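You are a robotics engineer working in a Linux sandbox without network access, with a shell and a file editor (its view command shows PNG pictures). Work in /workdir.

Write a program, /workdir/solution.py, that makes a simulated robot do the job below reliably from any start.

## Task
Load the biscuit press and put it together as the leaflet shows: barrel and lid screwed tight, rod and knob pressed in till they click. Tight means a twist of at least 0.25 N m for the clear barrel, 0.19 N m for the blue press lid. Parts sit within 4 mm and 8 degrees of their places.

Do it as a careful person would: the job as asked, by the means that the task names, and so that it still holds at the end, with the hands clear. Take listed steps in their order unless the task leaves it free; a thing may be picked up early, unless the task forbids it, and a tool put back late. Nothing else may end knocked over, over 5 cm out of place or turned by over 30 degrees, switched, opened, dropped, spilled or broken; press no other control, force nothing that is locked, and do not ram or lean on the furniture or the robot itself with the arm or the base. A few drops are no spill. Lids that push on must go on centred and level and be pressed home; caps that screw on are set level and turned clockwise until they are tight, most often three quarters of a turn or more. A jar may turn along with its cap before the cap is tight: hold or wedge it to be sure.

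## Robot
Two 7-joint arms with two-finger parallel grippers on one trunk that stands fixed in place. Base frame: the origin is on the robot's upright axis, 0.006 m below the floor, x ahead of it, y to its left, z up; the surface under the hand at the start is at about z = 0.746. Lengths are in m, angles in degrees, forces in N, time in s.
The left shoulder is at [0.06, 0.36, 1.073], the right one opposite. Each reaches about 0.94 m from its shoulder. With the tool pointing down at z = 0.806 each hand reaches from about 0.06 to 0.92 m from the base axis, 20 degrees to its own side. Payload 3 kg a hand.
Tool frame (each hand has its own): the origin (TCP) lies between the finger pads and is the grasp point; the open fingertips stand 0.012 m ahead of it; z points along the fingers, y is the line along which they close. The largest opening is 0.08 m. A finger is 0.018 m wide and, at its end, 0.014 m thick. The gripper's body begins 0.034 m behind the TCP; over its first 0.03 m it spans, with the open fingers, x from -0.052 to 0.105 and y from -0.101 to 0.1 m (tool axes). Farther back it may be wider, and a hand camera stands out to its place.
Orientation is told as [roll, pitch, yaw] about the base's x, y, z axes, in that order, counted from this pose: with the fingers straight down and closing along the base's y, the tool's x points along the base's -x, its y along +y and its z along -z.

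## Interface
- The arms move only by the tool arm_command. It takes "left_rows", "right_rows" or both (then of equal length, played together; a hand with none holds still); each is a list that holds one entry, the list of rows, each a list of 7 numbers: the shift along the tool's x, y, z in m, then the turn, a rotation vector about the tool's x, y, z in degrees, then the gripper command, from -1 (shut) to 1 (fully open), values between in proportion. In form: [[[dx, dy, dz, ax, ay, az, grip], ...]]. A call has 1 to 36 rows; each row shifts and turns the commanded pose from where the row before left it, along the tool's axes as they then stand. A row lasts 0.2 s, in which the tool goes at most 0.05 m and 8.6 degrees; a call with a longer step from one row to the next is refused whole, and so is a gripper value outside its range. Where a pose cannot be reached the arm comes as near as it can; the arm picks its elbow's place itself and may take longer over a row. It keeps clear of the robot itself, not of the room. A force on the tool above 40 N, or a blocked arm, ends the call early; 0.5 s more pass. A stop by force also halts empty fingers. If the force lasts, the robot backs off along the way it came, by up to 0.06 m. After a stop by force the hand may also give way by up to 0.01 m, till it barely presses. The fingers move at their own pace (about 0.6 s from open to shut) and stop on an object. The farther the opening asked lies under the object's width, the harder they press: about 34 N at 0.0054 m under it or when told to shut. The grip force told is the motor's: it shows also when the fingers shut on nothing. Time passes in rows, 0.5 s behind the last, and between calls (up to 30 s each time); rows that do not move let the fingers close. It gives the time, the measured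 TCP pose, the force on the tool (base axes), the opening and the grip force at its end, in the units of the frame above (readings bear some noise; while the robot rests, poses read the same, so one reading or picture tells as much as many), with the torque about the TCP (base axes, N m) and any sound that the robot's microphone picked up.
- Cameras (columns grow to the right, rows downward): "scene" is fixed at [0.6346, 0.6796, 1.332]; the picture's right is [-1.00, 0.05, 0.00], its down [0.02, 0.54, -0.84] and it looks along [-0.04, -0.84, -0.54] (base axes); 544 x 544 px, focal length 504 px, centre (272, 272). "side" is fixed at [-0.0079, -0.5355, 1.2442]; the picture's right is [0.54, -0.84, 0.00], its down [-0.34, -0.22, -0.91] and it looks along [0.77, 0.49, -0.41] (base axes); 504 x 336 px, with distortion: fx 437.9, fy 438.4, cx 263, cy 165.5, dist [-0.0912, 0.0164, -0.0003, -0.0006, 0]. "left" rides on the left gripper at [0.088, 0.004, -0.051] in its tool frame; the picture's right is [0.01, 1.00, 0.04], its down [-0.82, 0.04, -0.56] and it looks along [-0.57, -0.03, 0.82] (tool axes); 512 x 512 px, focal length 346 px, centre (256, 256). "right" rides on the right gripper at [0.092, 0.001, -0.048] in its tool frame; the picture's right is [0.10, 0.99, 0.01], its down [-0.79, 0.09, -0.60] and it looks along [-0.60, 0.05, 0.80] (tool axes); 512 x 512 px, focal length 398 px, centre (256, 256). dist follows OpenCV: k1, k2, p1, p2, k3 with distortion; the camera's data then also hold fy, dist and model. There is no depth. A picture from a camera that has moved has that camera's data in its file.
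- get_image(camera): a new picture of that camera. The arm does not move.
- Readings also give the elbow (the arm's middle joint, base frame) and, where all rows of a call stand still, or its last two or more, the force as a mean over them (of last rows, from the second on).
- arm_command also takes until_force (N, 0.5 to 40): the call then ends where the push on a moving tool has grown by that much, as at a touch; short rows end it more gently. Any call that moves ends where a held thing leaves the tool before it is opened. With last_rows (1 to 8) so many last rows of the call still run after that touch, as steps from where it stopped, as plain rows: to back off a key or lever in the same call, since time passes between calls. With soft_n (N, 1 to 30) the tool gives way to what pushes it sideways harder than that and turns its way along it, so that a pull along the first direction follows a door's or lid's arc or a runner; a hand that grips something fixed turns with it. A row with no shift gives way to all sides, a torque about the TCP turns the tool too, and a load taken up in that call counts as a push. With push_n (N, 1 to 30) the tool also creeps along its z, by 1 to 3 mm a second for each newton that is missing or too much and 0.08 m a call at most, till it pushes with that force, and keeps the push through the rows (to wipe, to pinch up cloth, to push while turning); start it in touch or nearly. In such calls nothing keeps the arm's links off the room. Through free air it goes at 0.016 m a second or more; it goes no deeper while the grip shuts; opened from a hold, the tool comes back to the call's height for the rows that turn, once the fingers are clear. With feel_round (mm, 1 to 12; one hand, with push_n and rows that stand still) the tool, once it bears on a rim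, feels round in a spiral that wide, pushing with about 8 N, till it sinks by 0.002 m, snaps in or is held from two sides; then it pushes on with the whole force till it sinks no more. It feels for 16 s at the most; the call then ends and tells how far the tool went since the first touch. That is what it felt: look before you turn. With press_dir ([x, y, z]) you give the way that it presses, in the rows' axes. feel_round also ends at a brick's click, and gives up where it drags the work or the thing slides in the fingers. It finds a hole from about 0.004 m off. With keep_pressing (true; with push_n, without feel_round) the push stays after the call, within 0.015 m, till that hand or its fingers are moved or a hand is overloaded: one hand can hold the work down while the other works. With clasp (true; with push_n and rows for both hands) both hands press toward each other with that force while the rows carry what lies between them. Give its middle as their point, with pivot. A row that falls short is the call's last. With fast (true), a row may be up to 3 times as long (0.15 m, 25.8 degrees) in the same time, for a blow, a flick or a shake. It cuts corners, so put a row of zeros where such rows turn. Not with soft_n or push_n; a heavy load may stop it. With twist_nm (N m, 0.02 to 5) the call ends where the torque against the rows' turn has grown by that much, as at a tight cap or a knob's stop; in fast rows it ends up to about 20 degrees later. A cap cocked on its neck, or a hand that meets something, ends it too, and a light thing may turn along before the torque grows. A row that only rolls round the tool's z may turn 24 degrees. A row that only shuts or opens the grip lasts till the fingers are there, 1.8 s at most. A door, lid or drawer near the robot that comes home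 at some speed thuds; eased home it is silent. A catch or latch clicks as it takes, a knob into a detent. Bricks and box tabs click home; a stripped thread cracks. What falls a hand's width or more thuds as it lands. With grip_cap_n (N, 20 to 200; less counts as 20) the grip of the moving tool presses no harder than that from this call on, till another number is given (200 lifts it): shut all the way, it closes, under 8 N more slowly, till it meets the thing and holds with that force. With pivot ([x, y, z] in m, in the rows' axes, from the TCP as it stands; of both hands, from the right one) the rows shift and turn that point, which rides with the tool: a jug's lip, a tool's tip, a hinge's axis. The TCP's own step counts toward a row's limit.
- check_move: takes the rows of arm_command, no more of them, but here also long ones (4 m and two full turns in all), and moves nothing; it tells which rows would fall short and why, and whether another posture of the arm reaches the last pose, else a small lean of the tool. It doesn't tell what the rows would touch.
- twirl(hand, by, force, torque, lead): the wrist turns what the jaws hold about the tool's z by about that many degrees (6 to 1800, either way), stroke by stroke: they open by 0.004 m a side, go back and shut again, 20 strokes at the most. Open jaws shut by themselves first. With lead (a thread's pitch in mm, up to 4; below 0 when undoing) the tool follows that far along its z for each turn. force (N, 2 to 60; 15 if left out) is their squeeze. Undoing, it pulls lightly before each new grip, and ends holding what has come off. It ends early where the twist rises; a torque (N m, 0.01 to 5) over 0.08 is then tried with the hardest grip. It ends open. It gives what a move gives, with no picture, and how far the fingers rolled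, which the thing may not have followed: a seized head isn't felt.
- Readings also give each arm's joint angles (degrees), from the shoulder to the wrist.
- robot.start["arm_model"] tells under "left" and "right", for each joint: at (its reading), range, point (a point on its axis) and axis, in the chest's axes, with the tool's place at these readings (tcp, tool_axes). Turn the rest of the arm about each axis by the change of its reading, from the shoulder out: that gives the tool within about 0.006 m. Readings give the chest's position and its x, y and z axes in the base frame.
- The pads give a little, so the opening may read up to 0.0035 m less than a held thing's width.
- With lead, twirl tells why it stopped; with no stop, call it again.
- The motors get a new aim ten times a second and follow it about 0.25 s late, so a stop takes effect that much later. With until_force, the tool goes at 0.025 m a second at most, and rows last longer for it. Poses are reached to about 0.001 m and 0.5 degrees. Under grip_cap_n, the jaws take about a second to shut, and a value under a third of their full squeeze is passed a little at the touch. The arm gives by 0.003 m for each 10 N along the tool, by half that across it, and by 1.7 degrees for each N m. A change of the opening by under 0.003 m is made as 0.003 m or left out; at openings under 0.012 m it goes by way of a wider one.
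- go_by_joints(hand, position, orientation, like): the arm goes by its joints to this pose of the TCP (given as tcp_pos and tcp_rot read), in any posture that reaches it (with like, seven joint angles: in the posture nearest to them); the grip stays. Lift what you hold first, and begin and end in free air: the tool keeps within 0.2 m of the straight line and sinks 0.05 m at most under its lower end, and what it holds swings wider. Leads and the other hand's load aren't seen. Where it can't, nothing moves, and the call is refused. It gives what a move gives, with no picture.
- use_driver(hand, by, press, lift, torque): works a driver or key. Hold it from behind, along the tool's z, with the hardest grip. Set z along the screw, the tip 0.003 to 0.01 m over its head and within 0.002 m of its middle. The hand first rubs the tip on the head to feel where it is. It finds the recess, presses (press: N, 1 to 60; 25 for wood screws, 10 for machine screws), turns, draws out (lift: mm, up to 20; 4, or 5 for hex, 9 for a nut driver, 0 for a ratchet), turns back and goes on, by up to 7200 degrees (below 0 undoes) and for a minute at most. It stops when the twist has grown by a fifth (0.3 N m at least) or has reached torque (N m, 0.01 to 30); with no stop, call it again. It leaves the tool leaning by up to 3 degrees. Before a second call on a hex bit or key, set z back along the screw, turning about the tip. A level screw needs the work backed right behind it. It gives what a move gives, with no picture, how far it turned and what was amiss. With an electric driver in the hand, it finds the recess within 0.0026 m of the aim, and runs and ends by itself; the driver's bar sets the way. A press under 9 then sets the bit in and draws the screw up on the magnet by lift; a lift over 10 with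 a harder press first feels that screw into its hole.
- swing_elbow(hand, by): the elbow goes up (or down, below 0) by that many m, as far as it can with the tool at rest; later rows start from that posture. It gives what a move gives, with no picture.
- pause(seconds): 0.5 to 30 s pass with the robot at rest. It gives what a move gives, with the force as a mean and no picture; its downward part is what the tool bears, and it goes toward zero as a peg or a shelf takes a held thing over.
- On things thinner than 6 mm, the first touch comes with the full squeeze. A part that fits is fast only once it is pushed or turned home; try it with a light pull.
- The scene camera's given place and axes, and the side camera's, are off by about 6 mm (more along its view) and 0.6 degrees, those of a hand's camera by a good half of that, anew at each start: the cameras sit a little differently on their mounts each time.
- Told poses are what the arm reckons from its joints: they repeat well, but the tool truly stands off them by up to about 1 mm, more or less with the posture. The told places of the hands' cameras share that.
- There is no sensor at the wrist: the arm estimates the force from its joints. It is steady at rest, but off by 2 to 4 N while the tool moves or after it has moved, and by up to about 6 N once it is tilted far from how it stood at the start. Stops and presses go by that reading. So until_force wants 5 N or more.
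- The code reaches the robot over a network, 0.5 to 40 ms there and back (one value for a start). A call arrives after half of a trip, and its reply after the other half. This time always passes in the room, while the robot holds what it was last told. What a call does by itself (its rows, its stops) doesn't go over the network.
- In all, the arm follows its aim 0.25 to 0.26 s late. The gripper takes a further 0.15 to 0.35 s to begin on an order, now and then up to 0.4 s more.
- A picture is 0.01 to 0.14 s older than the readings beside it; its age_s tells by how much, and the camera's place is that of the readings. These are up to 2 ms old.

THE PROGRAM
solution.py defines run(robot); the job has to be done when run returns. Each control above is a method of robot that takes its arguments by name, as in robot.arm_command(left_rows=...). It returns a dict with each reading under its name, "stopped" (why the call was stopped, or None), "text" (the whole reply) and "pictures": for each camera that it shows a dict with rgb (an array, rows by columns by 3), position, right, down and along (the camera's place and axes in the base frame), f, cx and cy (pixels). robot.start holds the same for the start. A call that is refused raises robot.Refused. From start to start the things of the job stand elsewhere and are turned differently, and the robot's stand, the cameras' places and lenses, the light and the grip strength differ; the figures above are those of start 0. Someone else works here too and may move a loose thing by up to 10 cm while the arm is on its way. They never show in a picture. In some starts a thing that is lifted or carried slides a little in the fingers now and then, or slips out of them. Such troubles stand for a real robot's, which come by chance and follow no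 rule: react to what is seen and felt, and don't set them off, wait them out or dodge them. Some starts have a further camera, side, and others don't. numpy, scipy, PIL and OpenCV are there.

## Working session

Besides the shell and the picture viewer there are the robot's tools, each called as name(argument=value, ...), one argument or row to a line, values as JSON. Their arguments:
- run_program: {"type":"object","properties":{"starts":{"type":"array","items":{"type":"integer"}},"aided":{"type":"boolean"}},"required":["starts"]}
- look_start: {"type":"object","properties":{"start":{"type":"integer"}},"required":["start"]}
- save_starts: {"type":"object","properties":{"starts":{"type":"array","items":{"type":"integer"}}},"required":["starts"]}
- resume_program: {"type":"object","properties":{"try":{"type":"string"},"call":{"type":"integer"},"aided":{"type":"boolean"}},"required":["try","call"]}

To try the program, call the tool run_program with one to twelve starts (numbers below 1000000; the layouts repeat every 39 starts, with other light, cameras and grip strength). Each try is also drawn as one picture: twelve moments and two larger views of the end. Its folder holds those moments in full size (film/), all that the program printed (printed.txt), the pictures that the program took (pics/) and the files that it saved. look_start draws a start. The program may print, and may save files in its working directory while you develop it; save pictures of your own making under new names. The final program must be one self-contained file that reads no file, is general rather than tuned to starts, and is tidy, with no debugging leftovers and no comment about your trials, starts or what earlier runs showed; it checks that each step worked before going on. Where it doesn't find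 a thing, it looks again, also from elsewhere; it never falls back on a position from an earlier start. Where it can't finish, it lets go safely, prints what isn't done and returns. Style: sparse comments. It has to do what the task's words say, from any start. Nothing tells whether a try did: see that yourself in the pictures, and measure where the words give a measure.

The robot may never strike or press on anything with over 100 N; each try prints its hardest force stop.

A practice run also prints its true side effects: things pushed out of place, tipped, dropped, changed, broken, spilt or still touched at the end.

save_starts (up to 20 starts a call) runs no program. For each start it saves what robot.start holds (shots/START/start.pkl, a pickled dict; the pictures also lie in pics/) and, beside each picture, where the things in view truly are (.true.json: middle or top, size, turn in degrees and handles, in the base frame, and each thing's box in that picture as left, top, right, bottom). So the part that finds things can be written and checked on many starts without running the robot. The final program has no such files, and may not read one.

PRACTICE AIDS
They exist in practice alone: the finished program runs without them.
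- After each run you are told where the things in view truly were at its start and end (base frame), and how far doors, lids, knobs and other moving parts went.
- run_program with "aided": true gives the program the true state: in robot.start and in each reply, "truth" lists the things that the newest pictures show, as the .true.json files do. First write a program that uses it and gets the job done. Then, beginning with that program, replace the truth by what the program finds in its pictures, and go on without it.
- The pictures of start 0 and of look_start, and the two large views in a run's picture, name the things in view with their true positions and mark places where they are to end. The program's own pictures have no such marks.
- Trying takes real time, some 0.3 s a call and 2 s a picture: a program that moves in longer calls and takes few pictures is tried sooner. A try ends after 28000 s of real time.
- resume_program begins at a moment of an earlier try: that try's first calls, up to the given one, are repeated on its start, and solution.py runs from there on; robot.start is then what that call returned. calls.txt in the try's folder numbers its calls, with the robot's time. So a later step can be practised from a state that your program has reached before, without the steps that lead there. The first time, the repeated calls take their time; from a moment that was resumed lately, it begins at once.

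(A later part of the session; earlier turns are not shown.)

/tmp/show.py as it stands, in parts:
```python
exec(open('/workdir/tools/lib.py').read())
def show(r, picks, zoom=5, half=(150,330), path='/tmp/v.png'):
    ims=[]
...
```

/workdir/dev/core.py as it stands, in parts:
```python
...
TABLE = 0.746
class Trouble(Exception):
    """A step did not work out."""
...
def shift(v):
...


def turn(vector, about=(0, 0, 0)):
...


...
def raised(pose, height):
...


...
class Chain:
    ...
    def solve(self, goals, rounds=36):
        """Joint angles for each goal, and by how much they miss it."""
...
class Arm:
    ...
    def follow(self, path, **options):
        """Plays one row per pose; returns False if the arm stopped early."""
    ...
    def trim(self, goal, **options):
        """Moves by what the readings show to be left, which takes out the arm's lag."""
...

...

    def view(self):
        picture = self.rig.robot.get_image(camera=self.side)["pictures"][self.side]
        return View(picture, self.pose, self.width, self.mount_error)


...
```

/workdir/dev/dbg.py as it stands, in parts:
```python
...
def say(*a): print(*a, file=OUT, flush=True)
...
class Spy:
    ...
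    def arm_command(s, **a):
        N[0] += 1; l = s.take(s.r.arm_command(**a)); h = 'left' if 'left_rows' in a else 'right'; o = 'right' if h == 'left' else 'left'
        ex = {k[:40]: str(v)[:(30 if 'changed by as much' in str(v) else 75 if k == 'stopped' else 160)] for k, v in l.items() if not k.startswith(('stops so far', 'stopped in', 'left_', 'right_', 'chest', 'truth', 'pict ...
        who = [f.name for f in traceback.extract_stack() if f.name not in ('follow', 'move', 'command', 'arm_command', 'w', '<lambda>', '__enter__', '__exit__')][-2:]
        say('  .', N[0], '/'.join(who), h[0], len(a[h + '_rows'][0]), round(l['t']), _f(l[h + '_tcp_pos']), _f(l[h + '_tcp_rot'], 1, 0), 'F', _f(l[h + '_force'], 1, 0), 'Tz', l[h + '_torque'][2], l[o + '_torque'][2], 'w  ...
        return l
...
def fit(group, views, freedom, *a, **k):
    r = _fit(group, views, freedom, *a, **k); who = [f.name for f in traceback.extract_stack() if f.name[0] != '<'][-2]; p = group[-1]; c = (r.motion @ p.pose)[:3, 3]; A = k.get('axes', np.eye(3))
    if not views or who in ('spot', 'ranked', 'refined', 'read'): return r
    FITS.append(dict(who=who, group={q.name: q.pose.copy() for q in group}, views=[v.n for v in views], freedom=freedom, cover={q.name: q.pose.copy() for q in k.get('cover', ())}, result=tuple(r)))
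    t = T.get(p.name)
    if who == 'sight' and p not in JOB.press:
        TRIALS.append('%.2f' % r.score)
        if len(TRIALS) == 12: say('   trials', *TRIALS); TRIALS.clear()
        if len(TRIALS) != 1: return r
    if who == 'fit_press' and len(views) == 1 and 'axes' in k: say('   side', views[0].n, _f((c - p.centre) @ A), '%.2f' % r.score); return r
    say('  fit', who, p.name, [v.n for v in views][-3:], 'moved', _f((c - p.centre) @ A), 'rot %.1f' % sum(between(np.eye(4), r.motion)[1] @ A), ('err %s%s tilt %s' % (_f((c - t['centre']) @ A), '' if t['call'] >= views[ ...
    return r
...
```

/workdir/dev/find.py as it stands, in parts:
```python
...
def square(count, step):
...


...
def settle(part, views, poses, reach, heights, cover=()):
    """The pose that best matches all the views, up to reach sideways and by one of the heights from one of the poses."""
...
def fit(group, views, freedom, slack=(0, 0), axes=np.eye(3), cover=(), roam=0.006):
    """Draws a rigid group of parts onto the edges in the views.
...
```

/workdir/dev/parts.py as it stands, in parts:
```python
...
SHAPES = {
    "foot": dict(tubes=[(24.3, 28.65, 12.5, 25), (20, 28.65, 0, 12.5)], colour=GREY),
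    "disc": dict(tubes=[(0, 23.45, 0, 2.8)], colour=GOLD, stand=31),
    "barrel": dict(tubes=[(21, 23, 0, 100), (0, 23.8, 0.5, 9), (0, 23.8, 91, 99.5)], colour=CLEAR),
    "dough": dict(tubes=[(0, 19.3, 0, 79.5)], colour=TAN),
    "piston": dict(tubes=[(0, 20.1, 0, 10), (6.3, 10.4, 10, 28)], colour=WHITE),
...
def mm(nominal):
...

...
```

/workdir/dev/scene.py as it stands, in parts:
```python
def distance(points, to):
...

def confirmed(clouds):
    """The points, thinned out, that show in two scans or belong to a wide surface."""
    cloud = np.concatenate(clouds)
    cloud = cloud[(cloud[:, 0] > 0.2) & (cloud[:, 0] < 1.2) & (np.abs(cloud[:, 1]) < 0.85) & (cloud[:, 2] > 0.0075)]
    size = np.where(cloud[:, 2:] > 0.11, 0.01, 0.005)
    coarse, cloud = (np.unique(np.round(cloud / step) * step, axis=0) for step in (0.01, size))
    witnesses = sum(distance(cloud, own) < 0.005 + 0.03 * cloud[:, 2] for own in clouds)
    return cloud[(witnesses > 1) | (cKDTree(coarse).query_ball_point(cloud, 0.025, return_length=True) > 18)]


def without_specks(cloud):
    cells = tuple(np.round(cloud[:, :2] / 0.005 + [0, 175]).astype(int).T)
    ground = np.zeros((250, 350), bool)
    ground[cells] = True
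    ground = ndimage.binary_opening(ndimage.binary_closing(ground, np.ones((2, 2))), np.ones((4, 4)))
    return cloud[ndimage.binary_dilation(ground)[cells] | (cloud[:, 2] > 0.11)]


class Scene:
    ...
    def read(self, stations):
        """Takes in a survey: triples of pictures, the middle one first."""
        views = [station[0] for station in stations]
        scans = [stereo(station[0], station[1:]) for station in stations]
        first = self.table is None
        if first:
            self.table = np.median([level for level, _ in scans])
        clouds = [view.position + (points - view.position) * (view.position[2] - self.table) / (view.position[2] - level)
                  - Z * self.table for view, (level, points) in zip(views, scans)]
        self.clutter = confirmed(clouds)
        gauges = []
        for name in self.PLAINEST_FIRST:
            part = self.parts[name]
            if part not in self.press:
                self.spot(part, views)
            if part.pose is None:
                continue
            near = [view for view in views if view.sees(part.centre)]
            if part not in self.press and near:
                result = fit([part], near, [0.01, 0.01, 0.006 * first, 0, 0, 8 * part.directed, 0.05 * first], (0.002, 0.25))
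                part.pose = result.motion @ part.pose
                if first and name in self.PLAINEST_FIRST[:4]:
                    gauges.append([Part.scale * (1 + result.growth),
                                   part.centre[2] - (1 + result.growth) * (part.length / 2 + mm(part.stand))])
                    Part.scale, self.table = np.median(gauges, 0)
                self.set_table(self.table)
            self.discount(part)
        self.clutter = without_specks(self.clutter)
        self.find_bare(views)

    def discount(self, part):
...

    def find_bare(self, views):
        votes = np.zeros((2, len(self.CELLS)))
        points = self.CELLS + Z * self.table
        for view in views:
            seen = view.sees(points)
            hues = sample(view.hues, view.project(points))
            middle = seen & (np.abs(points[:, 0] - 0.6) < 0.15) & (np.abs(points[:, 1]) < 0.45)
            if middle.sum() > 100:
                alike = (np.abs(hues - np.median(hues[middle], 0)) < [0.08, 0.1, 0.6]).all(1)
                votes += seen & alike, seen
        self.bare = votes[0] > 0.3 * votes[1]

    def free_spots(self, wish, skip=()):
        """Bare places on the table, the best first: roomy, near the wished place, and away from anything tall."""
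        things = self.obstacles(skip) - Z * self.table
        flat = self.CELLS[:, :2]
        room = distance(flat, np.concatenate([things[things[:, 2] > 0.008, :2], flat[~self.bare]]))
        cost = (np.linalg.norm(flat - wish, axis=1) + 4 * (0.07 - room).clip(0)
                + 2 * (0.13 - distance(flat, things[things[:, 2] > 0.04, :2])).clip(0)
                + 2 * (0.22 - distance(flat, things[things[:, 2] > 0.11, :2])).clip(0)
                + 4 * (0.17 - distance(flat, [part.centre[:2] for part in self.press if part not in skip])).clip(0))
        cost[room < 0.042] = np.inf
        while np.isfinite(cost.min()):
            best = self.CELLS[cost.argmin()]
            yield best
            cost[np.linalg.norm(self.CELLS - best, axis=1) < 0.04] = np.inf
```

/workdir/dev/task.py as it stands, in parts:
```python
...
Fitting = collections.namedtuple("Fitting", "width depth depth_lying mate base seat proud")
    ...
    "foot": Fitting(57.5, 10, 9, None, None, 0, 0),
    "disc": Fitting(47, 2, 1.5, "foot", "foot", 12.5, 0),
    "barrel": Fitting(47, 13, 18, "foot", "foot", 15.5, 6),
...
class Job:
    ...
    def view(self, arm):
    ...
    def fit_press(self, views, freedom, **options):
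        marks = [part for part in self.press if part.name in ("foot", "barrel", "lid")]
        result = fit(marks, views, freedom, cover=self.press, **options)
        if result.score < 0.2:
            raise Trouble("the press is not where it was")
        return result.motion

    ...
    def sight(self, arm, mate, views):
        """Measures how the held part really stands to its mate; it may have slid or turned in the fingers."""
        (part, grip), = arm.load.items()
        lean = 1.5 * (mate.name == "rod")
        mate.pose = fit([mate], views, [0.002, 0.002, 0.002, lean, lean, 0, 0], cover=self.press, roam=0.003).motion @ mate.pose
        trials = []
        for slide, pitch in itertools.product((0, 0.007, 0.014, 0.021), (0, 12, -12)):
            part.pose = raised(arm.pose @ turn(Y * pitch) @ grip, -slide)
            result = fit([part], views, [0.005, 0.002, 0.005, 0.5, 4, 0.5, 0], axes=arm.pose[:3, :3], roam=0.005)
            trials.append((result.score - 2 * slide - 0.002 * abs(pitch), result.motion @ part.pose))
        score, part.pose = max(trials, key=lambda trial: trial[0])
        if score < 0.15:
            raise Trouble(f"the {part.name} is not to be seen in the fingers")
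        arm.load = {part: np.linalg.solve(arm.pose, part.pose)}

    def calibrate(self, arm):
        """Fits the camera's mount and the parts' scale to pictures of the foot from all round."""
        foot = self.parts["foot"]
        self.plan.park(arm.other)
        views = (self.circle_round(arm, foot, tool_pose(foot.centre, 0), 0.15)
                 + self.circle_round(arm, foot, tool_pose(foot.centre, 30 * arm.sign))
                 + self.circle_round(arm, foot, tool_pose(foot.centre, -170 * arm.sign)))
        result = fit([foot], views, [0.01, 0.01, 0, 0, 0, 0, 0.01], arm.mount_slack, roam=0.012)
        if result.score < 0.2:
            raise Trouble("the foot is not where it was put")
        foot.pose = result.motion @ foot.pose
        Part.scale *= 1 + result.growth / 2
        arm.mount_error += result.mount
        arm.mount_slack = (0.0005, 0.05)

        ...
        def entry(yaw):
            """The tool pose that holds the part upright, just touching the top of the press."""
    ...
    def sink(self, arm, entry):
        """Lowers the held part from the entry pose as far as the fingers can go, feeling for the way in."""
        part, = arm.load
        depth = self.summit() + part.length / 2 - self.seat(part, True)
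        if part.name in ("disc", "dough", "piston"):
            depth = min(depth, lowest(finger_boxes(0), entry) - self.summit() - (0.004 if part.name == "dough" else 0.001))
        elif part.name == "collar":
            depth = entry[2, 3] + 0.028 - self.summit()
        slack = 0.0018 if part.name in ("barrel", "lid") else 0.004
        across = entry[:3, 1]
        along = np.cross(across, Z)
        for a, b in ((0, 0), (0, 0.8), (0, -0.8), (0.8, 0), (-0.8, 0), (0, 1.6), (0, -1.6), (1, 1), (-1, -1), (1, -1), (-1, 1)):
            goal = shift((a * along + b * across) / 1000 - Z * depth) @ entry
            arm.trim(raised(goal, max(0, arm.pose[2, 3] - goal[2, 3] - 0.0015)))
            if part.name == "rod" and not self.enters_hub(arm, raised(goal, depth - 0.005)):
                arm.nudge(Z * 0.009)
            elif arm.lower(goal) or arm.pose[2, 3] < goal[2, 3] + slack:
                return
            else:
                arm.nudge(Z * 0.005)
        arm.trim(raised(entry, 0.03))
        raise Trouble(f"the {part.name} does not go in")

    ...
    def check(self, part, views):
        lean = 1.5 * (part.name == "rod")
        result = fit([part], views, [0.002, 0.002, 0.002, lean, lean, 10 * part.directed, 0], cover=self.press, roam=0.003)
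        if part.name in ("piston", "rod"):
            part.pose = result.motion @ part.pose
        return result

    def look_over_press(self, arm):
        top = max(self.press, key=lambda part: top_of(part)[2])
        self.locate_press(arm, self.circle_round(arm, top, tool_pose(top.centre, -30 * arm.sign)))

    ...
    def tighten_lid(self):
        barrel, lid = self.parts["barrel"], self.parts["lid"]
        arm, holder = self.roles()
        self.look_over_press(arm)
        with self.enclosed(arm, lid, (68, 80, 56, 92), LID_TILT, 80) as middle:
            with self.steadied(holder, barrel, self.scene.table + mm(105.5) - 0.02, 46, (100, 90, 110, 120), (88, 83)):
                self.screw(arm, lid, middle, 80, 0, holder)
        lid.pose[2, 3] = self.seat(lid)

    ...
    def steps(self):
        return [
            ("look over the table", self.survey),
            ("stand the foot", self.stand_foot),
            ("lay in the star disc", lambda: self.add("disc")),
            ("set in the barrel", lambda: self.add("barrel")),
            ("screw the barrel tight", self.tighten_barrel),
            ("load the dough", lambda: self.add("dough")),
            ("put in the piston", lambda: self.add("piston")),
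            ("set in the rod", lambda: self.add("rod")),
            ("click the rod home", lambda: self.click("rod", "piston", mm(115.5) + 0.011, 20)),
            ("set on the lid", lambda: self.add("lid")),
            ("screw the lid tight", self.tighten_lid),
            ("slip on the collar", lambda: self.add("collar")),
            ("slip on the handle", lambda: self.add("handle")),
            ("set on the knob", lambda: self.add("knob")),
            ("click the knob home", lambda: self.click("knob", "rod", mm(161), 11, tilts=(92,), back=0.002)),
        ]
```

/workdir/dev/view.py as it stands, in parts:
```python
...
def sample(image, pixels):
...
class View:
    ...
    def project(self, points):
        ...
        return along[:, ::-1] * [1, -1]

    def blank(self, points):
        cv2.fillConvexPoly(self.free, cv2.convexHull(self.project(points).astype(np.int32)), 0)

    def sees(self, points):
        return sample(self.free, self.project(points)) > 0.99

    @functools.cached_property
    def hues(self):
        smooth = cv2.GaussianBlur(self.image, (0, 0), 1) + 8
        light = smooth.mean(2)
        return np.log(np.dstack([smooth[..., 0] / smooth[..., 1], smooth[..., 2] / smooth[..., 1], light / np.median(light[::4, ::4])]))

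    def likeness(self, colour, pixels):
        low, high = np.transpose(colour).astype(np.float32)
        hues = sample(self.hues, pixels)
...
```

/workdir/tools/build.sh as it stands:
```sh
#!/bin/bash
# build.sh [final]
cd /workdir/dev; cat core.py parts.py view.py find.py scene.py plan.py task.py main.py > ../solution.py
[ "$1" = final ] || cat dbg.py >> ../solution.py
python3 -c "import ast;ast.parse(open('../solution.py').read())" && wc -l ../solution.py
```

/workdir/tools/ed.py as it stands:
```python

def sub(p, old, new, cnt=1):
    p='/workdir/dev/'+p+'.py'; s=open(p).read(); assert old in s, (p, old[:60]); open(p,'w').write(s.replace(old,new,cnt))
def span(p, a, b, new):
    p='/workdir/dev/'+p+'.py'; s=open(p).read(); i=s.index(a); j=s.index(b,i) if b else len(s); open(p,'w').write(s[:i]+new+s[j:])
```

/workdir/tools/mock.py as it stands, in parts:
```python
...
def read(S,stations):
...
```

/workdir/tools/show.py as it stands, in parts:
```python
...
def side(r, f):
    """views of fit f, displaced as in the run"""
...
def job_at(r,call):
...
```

View /tmp/v.png

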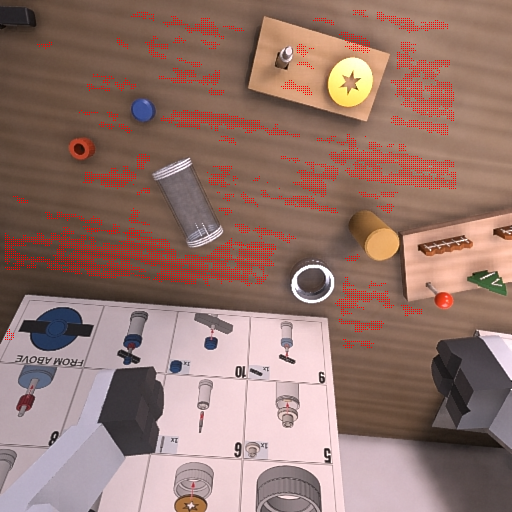

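```bash
cd /workdir
cat > /tmp/e.py <<'E'
exec(open('/workdir/tools/ed.py').read())
sub('core','''    def view(self):
''','''    def view(self):
        self.follow([self.aim])  # a picture is older than its pose, so the arm has to be at rest
''')
span('task','''    "disc": Fitting''','}\nTILTS','''    "disc": Fitting(46.5, 2, 1.5, "foot", "foot", 12, 0),
    "barrel": Fitting(47, 13, 18, "foot", "foot", 15, 6),
    "dough": Fitting(38.5, 14, 32, "barrel", "foot", 15, 0),
    "piston": Fitting(20, 1.5, 3, "barrel", "foot", 95, 0),
    "rod": Fitting(8, 15, 42, "piston", "piston", 12, 1.3),
    "lid": Fitting(56.5, 8, 9, "rod", "foot", 105, 6.5),
    "collar": Fitting(23, 0.5, 5, "rod", "foot", 131, 0),
    "handle": Fitting(22, 4, 5, "rod", "rod", 66, 0),
    "knob": Fitting(23, 4, 5, "rod", "rod", 83, 1),
''')
sub('task','''if part.name in ("foot", "barrel", "lid")]''','''if part.name not in ("disc", "barrel", "dough")]''')
span('task','''        lean = 1.5 * (mate.name == "rod")
        mate.pose = fit''','    def calibrate','''        mate.pose = self.refined(mate, views)[0]
        poses = [arm.pose @ turn(Y * pitch) @ grip for pitch in sorted(range(-24, 25, 4), key=abs)]
        part.pose = settle(part, views, poses, 0.005, np.arange(-0.026, 0.005, 0.001))
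        result = fit([part], views, [0.002, 0.002, 0.002, 0.5, 2, 0.5, 0], axes=arm.pose[:3, :3], roam=0)
        if result.score < 0.2:
            raise Trouble(f"the {part.name} is not to be seen in the fingers")
        arm.load = {part: np.linalg.solve(arm.pose, result.motion @ part.pose)}

    def refined(self, part, views):
        """The pose of a part of the press within its play, and how well it matches there."""
        lean = 1.5 * (part.name == "rod")
        part.pose = settle(part, views, [part.pose], 0.0035, np.arange(-0.003, 0.0031, 0.0006), self.press)
        result = fit([part], views, [0.001, 0.001, 0.001, lean, lean, 10 * part.directed, 0], cover=self.press, roam=0)
        return result.motion @ part.pose, result.score

''')
span('task','''        lean = 1.5 * (part.name == "rod")
        result = fit([part], views, [0.002''','    def look_over_press','''        nominal = part.pose
        pose, score = self.refined(part, views)
        part.pose = nominal if part.name in ("disc", "barrel", "dough") else pose

''')
span('task','''        across = entry[:3, 1]''','''            arm.trim(raised(goal, max''','''        hops = sorted(square(3, 0.0009), key=np.linalg.norm)[:37 if part.name == "barrel" else 21]
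        for hop in hops:
            goal = shift(hop - Z * depth) @ entry
''')
sub('task','mm(115.5) + 0.011','mm(115) + 0.011')
sub('task','mm(105.5) - 0.02','mm(105) - 0.02')
sub('task','mm(161), 11','mm(161.5), 12')
span('dbg',"    if who == 'sight' and p not in","    if who == 'fit_press'","")
sub('dbg',"('spot', 'ranked', 'refined', 'read')","('spot', 'ranked', 'sightings', 'read')")
sub('dbg',"        say('  .', N[0], '/'.join(who)","        if who[-1] == 'view': return l\n        say('  .', N[0], '/'.join(who)")
# table colour
sub('view','''    @functools.cached_property
    def grain''','''    def shows_table(self, points):
        """Which of the points fall on pixels of the table's colour."""
        middle = square(20, 0.0075) * [1, 3, 1] + [0.6, 0, TABLE]
        middle = middle[self.sees(middle)]
        if not len(middle):
            return np.zeros(len(points), bool)
        table = np.median(sample(self.hues, self.project(middle)), 0)
        return (np.abs(sample(self.hues, self.project(points)) - table) < [0.08, 0.1, 0.6]).all(1)

    @functools.cached_property
    def grain''')
span('scene','def confirmed(','def without_specks','''def confirmed(clouds, distinct):
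    """The points, thinned out, that show in two scans or lie on a wide surface of a colour distinct from the table's."""
    cloud = np.concatenate(clouds)
    cloud = cloud[(cloud[:, 0] > 0.2) & (cloud[:, 0] < 1.2) & (np.abs(cloud[:, 1]) < 0.85) & (cloud[:, 2] > 0.0075)]
    size = np.where(cloud[:, 2:] > 0.11, 0.01, 0.005)
    cloud = np.unique(np.round(cloud / size) * size, axis=0)
    distinct = np.unique(np.round(distinct / 0.01) * 0.01, axis=0)
    witnesses = sum(distance(cloud, own) < 0.005 + 0.03 * cloud[:, 2] for own in clouds)
    return cloud[(witnesses > 1) | (cKDTree(distinct).query_ball_point(cloud, 0.025, return_length=True) > 16)]


''')
sub('scene','''        self.clutter = confirmed(clouds)
''','''        distinct = [cloud[~view.shows_table(cloud + Z * self.table)] for view, cloud in zip(views, clouds)]
        self.clutter = confirmed(clouds, np.concatenate(distinct))
        cells = self.CELLS + Z * self.table
        self.bare = sum(view.sees(cells) * (view.shows_table(cells) - 0.3) for view in views) > 0
''')
sub('scene','''        self.find_bare(views)
''','')
span('scene','    def find_bare(','    def free_spots','')
E
python3 /tmp/e.py; tools/build.sh; ls -d runs/0{27,28,29,30}_* | tr '\n' ' '
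```

```text
1566 ../solution.py
runs/027_start129 runs/027_start130 runs/027_start131 runs/027_start132 runs/027_start133 runs/027_start134 runs/027_start135 runs/027_start136 runs/028_start121 runs/028_start124 runs/028_start133 runs/029_start13 runs/029_start16 runs/029_start2 runs/029_start20 runs/029_start26 runs/029_start36 runs/029_start5 runs/029_start6 runs/030_start133 
```

run_program(
  starts=[138,139,142,143],
  aided=true,
)

```text
start 138: the program ran to its end; ended at 1406 s after 922 calls; force stops 0; side effects: none; picture: runs/034_start138/film.png
truly, at the start (base frame, m): press foot middle [0.816, -0.078, 0.746], turned 21.0 degrees; star disc middle [0.583, -0.031, 0.765], turned -74.0 degrees; chilled dough log middle [0.749, -0.008, 0.772], turned -40.0 degrees; white piston middle [0.69, -0.486, 0.747], turned -96.0 degrees; red dosing collar middle [0.62, -0.334, 0.743], turned 111.0 degrees; black cross handle middle [0.483, -0.388, 0.742], turned -98.0 degrees; clear barrel middle [0.693, -0.22, 0.757], turned 16.0 degrees; piston rod middle [0.556, -0.098, 0.782], turned -169.0 degrees; blue press lid middle [0.528, -0.452, 0.746], turned -6.0 degrees; blue end knob middle [0.587, -0.255, 0.743], turned -39.0 degrees; parts holder middle [0.569, -0.062, 0.749], turned -110.0 degrees; biscuit fence middle [0.778, 0.086, 0.757], turned -83.0 degrees; biscuit fence middle [0.767, 0.179, 0.757], turned -83.0 degrees; biscuit chimney middle [0.704, 0.298, 0.752], turned -106.0 degrees; red lollipop middle [0.836, 0.074, 0.771], turned -83.0 degrees; biscuit rack middle [0.801, 0.136, 0.742], turned -83.0 degrees
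truly, at the end (base frame, m): press foot middle [0.479, 0.01, 0.746], turned -66.0 degrees; star disc middle [0.48, 0.01, 0.747], turned -132.0 degrees; chilled dough log middle [0.478, 0.011, 0.787], turned 1.0 degrees; white piston middle [0.479, 0.01, 0.839], turned -32.0 degrees; red dosing collar middle [0.62, -0.334, 0.743], turned 111.0 degrees; black cross handle middle [0.483, -0.388, 0.742], turned -98.0 degrees; clear barrel middle [0.479, 0.01, 0.796], turned 95.0 degrees; piston rod middle [0.479, 0.01, 0.881], turned -97.0 degrees; blue press lid middle [0.479, 0.01, 0.847], turned -67.0 degrees; blue end knob middle [0.587, -0.255, 0.743], turned -39.0 degrees
Could not screw the lid tight: the lid does not get tight
Could not screw the lid tight: the lid does not get tight
Not done: screw the lid tight, slip on the collar, slip on the handle, set on the knob, click the knob home

start 139: the program ran to its end; ended at 653 s after 533 calls; force stops 0; side effects: none; picture: runs/034_start139/film.png
truly, at the start (base frame, m): press foot middle [0.838, -0.244, 0.76], turned 78.0 degrees; star disc middle [0.645, 0.269, 0.78], turned -74.0 degrees; chilled dough log middle [0.9, 0.205, 0.787], turned -77.0 degrees; white piston middle [0.754, 0.16, 0.762], turned -67.0 degrees; red dosing collar middle [0.706, -0.089, 0.757], turned 146.0 degrees; black cross handle middle [0.604, -0.078, 0.756], turned 156.0 degrees; clear barrel middle [0.684, 0.08, 0.772], turned -163.0 degrees; piston rod middle [0.676, 0.209, 0.797], turned -38.0 degrees; blue press lid middle [0.799, -0.056, 0.761], turned 177.0 degrees; blue end knob middle [0.839, 0.067, 0.757], turned 141.0 degrees; parts holder middle [0.655, 0.242, 0.763], turned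 -58.0 degrees; red lollipop middle [0.807, 0.423, 0.786], turned -74.0 degrees; biscuit fence middle [0.746, 0.427, 0.772], turned -74.0 degrees; biscuit chimney middle [0.664, 0.462, 0.768], turned -118.0 degrees; biscuit tree middle [0.788, 0.49, 0.787], turned -74.0 degrees
truly, at the end (base frame, m): press foot middle [0.496, 0.024, 0.76], turned 76.0 degrees; star disc middle [0.496, 0.024, 0.761], turned -44.0 degrees; chilled dough log middle [0.9, 0.205, 0.787], turned -77.0 degrees; white piston middle [0.754, 0.16, 0.762], turned -67.0 degrees; red dosing collar middle [0.706, -0.089, 0.757], turned 146.0 degrees; black cross handle middle [0.604, -0.078, 0.756], turned 156.0 degrees; clear barrel middle [0.49, 0.209, 0.797], turned -30.0 degrees; piston rod middle [0.676, 0.209, 0.797], turned -38.0 degrees; blue press lid middle [0.799, -0.056, 0.761], turned 177.0 degrees; blue end knob middle [0.839, 0.067, 0.757], turned 141.0 degrees; biscuit chimney middle [0.664, 0.462, 0.768], turned -118.0 degrees; parts holder middle [0.655, 0.242, 0.763], turned -58.0 degrees; biscuit fence middle [0.721, 0.519, 0.772], turned -74.0 degrees; biscuit fence middle [0.746, 0.427, 0.772], turned -74.0 degrees
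Could not stand the foot: the foot is not where it was put
Could not set in the barrel: the barrel is not to be seen in the fingers
Could not set in the barrel: the fingers missed the barrel
Not done: set in the barrel, screw the barrel tight, load the dough, put in the piston, set in the rod, click the rod home, set on the lid, screw the lid tight, slip on the collar, slip on the handle, set on the knob, click the knob home

start 142: the program ran to its end; ended at 624 s after 549 calls; force stops 0; side effects: none; picture: runs/034_start142/film.png
truly, at the start (base frame, m): press foot middle [0.583, 0.235, 0.754], turned -145.0 degrees; star disc middle [0.546, 0.405, 0.773], turned 99.0 degrees; chilled dough log middle [0.74, 0.384, 0.78], turned -9.0 degrees; white piston middle [0.487, 0.217, 0.756], turned -160.0 degrees; red dosing collar middle [0.711, 0.326, 0.751], turned 127.0 degrees; black cross handle middle [0.725, 0.049, 0.75], turned -153.0 degrees; clear barrel middle [0.778, 0.234, 0.765], turned -137.0 degrees; piston rod middle [0.558, 0.339, 0.789], turned -156.0 degrees; blue press lid middle [0.774, 0.135, 0.755], turned -159.0 degrees; blue end knob middle [0.633, 0.119, 0.751], turned 68.0 degrees; red lollipop middle [0.583, 0.531, 0.78], turned -113.0 degrees; biscuit fence middle [0.539, 0.57, 0.766], turned -113.0 degrees; parts holder middle [0.55, 0.375, 0.757], turned -79.0 degrees; biscuit tree middle [0.609, 0.593, 0.781], turned -113.0 degrees; biscuit rack middle [0.582, 0.602, 0.751], turned -113.0 degrees; biscuit fence middle [0.574, 0.656, 0.766], turned -113.0 degrees
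truly, at the end (base frame, m): press foot middle [0.501, 0.001, 0.754], turned -148.0 degrees; star disc middle [0.499, 0.003, 0.762], turned -28.0 degrees; chilled dough log middle [0.74, 0.384, 0.78], turned -9.0 degrees; white piston middle [0.487, 0.217, 0.756], turned -160.0 degrees; red dosing collar middle [0.711, 0.326, 0.751], turned 127.0 degrees; black cross handle middle [0.725, 0.049, 0.75], turned -153.0 degrees; clear barrel middle [0.541, 0.165, 0.789], turned -45.0 degrees; piston rod middle [0.558, 0.339, 0.789], turned -156.0 degrees; blue press lid middle [0.774, 0.135, 0.755], turned -159.0 degrees; blue end knob middle [0.633, 0.119, 0.751], turned 68.0 degrees; red lollipop middle [0.583, 0.531, 0.78], turned -113.0 degrees; parts holder middle [0.55, 0.375, 0.757], turned -79.0 degrees; biscuit fence middle [0.539, 0.57, 0.766], turned -113.0 degrees; biscuit tree middle [0.609, 0.593, 0.781], turned -113.0 degrees; biscuit rack middle [0.582, 0.602, 0.751], turned -113.0 degrees; biscuit fence middle [0.574, 0.656, 0.766], turned -113.0 degrees
Could not set in the barrel: the barrel does not go in
Could not set in the barrel: there is no room to take the barrel
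Not done: set in the barrel, screw the barrel tight, load the dough, put in the piston, set in the rod, click the rod home, set on the lid, screw the lid tight, slip on the collar, slip on the handle, set on the knob, click the knob home

start 143: the program ran to its end; ended at 626 s after 552 calls; force stops 0; side effects: none; picture: runs/034_start143/film.png
truly, at the start (base frame, m): press foot middle [0.681, 0.048, 0.746], turned 25.0 degrees; star disc middle [0.571, 0.071, 0.764], turned -129.0 degrees; chilled dough log middle [0.557, 0.29, 0.771], turned -86.0 degrees; white piston middle [0.535, -0.177, 0.747], turned -54.0 degrees; red dosing collar middle [0.772, -0.028, 0.743], turned -59.0 degrees; black cross handle middle [0.721, -0.096, 0.742], turned 162.0 degrees; clear barrel middle [0.813, 0.095, 0.757], turned 22.0 degrees; piston rod middle [0.541, 0.01, 0.781], turned -3.0 degrees; blue press lid middle [0.654, -0.304, 0.746], turned -55.0 degrees; blue end knob middle [0.691, 0.204, 0.743], turned 36.0 degrees; parts holder middle [0.559, 0.043, 0.749], turned -118.0 degrees; biscuit chimney middle [0.654, 0.398, 0.753], turned -49.0 degrees; biscuit fence middle [0.771, 0.281, 0.759], turned -88.0 degrees; red lollipop middle [0.831, 0.262, 0.774], turned -88.0 degrees; biscuit fence middle [0.768, 0.38, 0.759], turned -88.0 degrees; biscuit rack middle [0.799, 0.331, 0.743], turned -88.0 degrees
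truly, at the end (base frame, m): press foot middle [0.401, 0.044, 0.746], turned 24.0 degrees; star disc middle [0.399, 0.045, 0.753], turned 115.0 degrees; chilled dough log middle [0.557, 0.29, 0.771], turned -86.0 degrees; white piston middle [0.535, -0.177, 0.747], turned -54.0 degrees; red dosing collar middle [0.772, -0.028, 0.743], turned -59.0 degrees; black cross handle middle [0.721, -0.096, 0.742], turned 162.0 degrees; clear barrel middle [0.396, 0.217, 0.781], turned -75.0 degrees; piston rod middle [0.541, 0.01, 0.781], turned -3.0 degrees; blue press lid middle [0.654, -0.304, 0.746], turned -55.0 degrees; blue end knob middle [0.691, 0.204, 0.743], turned 36.0 degrees; biscuit chimney middle [0.654, 0.398, 0.753], turned -49.0 degrees
Could not set in the barrel: the barrel does not go in
Could not set in the barrel: the barrel is not where it was seen
Not done: set in the barrel, screw the barrel tight, load the dough, put in the piston, set in the rod, click the rod home, set on the lid, screw the lid tight, slip on the collar, slip on the handle, set on the knob, click the knob home
```

```bash
cd /workdir && wc -l dev/*.py && cat dev/core.py
```

```text
   25 dev/base0.py
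   46 dev/base1.py
  235 dev/core.py
   81 dev/dbg.py
   24 dev/dbg_old.py
  138 dev/find.py
   18 dev/main.py
  142 dev/parts.py
  134 dev/plan.py
  143 dev/scene.py
  541 dev/task.py
  134 dev/view.py
 1661 total
"""Loads and assembles the biscuit press with two arms, guided by the hand cameras."""
import collections
import contextlib
import functools
import itertools

import cv2
import numpy as np
from scipy import ndimage
from scipy.spatial import cKDTree
from scipy.spatial.transform import Rotation

X, Y, Z = np.eye(3)
OPEN = 0.08
TABLE = 0.746


class Trouble(Exception):
    """A step did not work out."""


class Cramped(Trouble):
    """The hand has no room or no reach for a move."""


# Poses are 4 x 4 matrices in the base frame; angles are in degrees.

def unit(v):
    return v / np.maximum(np.linalg.norm(v, axis=-1, keepdims=True), 1e-12)


def shift(v):
    pose = np.eye(4)
    pose[:3, 3] = v
    return pose


def turn(vector, about=(0, 0, 0)):
    pose = np.eye(4)
    pose[:3, :3] = cv2.Rodrigues(np.radians(np.array(vector, float)))[0]
    pose[:3, 3] = about - pose[:3, :3] @ about
    return pose


def apply(pose, points):
    return points @ pose[:3, :3].T + pose[:3, 3]


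def between(a, b):
    """Shift and rotation vector that lead from pose a to pose b, in a's axes."""
    step = np.linalg.solve(a, b)
    return step[:3, 3], Rotation.from_matrix(step[:3, :3]).as_rotvec(degrees=True)


def tool_pose(point, yaw=0, tilt=0):
    """Fingers down and closing level. A positive tilt raises the camera's side."""
    return shift(point) @ turn(Z * yaw) @ turn(Y * (180 + tilt))


def raised(pose, height):
    return shift(Z * height) @ pose


def backed(tool, length):
    return tool @ shift(-Z * length)


def heading(vector):
    return np.degrees(np.arctan2(vector[1], vector[0]))


def subdivide(start, goals, step, swing):
    path = []
    for goal in goals:
        travel = goal[:3, 3] - start[:3, 3]
        spin = between(start, goal)[1]
        count = int(max(np.linalg.norm(travel) / step, np.linalg.norm(spin) / swing) - 1e-6) + 1
        path += [shift(travel * i / count) @ start @ turn(spin * i / count) for i in range(1, count + 1)]
        start = goal
    return path


class Chain:
    """Kinematics of one arm, for many postures at once."""

    REST = np.array([0, 0, 0, 120, 0, 60, -45.0])

    def __init__(self, model, start):
        chest = shift(start["chest position"])
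        chest[:3, :3] = np.transpose(start["chest axes"])
        tool = shift(model["tcp"])
        tool[:3, :3] = np.transpose(model["tool_axes"])
        self.tool = chest @ tool
        self.points = apply(chest, np.array(model["point"]))
        self.axes = unit(np.array(model["axis"]) @ chest[:3, :3].T)
        self.at = np.array(model["at"])
        self.low, self.high = np.transpose(model["range"]) + [[8], [-8]]
        self.low[3], self.low[4], self.high[4] = 42, -125, 125  # elbow not quite stretched, wrist not flipped

    def forward(self, joints):
        pose = np.tile(np.eye(4), (len(joints), 1, 1))
        points, axes = [], []
        for point, axis, angle in zip(self.points, self.axes, np.radians(joints - self.at).T):
            points.append(pose[:, :3, :3] @ point + pose[:, :3, 3])
            axes.append(pose[:, :3, :3] @ axis)
            link = np.tile(np.eye(4), (len(joints), 1, 1))
            link[:, :3, :3] = Rotation.from_rotvec(angle[:, None] * axis).as_matrix()
            link[:, :3, 3] = point - link[:, :3, :3] @ point
            pose = pose @ link
        return pose @ self.tool, np.stack(points, 1), np.stack(axes, 1)

    def solve(self, goals, rounds=36):
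        """Joint angles for each goal, and by how much they miss it."""
        goals = np.reshape(goals, (-1, 4, 4))
        joints = np.tile(self.REST, (len(goals), 1))
        for i in range(rounds):
            tool, points, axes = self.forward(joints)
            spin = Rotation.from_matrix(goals[:, :3, :3] @ tool[:, :3, :3].transpose(0, 2, 1)).as_rotvec()
            error = np.hstack([goals[:, :3, 3] - tool[:, :3, 3], 0.2 * spin])
            rates = np.concatenate([np.cross(axes, tool[:, None, :3, 3] - points), 0.2 * axes], 2)
            jacobian = rates.transpose(0, 2, 1)
            relax = np.radians(self.REST - joints)[..., None] * (0.15 if i < rounds - 6 else 0)
            relax[:, 6] = 0
            step = relax + rates @ np.linalg.solve(jacobian @ rates + 2e-4 * np.eye(6),
                                                   error[..., None] - jacobian @ relax)
            step = np.degrees(step[..., 0])
            joints += step / np.maximum(1, np.abs(step).max(1, keepdims=True) / 20)
            joints[:, :6] = np.clip(joints[:, :6], self.low[:6], self.high[:6])
        joints[:, 6] = (joints[:, 6] - self.REST[6] + 180) % 360 - 180 + self.REST[6]
        overwound = np.abs(joints[:, 6] - joints[:, 6].clip(self.low[6], self.high[6]))
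        return joints, np.linalg.norm(error, axis=1) + 0.0012 * overwound


class Arm:
    def __init__(self, rig, side):
        self.rig, self.side = rig, side
        self.sign = 1 if side == "left" else -1
        self.chain = Chain(rig.reply["arm_model"][side], rig.reply)
        self.aim = self.pose
        self.opening = OPEN
        self.load = {}  # held parts, with their poses in the tool frame
        picture = rig.reply["pictures"][side]
        self.eye = apply(np.linalg.inv(self.pose), np.array(picture["position"]))
        along = picture["along"] @ self.pose[:3, :3]
        self.pitch = np.degrees(np.arctan2(-along[0], along[2]))
        self.mount_error, self.mount_slack = np.zeros(6), (0.003, 0.35)

    def reading(self, name):
        return np.array(self.rig.reply[f"{self.side}_{name}"])

    @property
    def pose(self):
        roll, pitch, yaw = self.reading("tcp_rot")
        return shift(self.reading("tcp_pos")) @ turn(Z * yaw) @ turn(Y * pitch) @ turn(X * roll) @ turn(Y * 180)

    @property
    def width(self):
        return float(self.reading("gripper_width"))

    @property
    def other(self):
        return next(arm for arm in self.rig.arms if arm is not self)

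    @property
    def gripping(self):
        return self.width > 0.002 and self.reading("finger_force") > 0.5

    def follow(self, path, **options):
        """Plays one row per pose; returns False if the arm stopped early."""
        grip = float(min(1, 2 * self.opening / OPEN - 1))
        alarms = 0
        while path:
            piece, path = path[:36], path[36:]
            rows = [[*np.concatenate(between(a, b)).tolist(), grip] for a, b in zip([self.aim, *piece], piece)]
            self.aim = piece[-1]
            if self.rig.command(**{f"{self.side}_rows": [rows]}, **options):
                continue
            if not self.load or "left the tool" not in str(self.rig.reply["stopped"]):
                return False
            alarms += 1  # a light grip on a soft part gives false ones
            if not self.gripping or alarms > 12:
                raise Trouble(f"the {list(self.load)[-1].name} slipped out of the fingers")
            left = [np.linalg.norm(np.hstack(between(self.aim, pose)) * np.repeat([300, 1], 3)) for pose in piece]
            path = subdivide(self.aim, piece[np.argmin(left):], 0.045, 8.5) + path
        return True

    def move(self, *goals, step=0.045, swing=8.4, **options):
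        return self.follow(subdivide(self.aim, goals, step, swing), **options)

    def nudge(self, vector, **options):
        return self.move(shift(vector) @ self.aim, **options)

    def trim(self, goal, **options):
        """Moves by what the readings show to be left, which takes out the arm's lag."""
        self.aim = self.pose
        return self.move(goal, **options)

    def lower(self, goal):
        """Goes gently down to the goal; returns False if the tool comes to bear on something first."""
        while not self.trim(goal, step=0.002, until_force=5) and self.pose[2, 3] > goal[2, 3] + 0.0015:
            level = self.pose[2, 3]
            self.nudge(-Z * 0.003, step=0.001)  # the force reading alone gives false alarms
            if level - self.pose[2, 3] < 0.0013:
                self.nudge(Z * 0.003)
                return False
        return True

    def jaws(self, opening):
        self.opening = min(opening, OPEN)
        return self.follow([self.aim])

    def view(self):
        self.follow([self.aim])  # a picture is older than its pose, so the arm has to be at rest
        picture = self.rig.robot.get_image(camera=self.side)["pictures"][self.side]
        return View(picture, self.pose, self.width, self.mount_error)


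class Rig:
    def __init__(self, robot):
        self.robot, self.reply = robot, robot.start
        self.clicks = 0
        self.arms = [Arm(self, "left"), Arm(self, "right")]

    def command(self, **arguments):
        self.reply = self.robot.arm_command(**arguments)
        self.clicks += any(word in str(self.reply.get("heard")) for word in ("snap", "click"))
        cut = self.reply["stopped"] or any("out of reach" in key for key in self.reply)
        for arm in self.arms:
            for part, grip in arm.load.items():
                part.pose = arm.pose @ grip
            if cut:
                arm.aim = arm.pose
        return not cut
```

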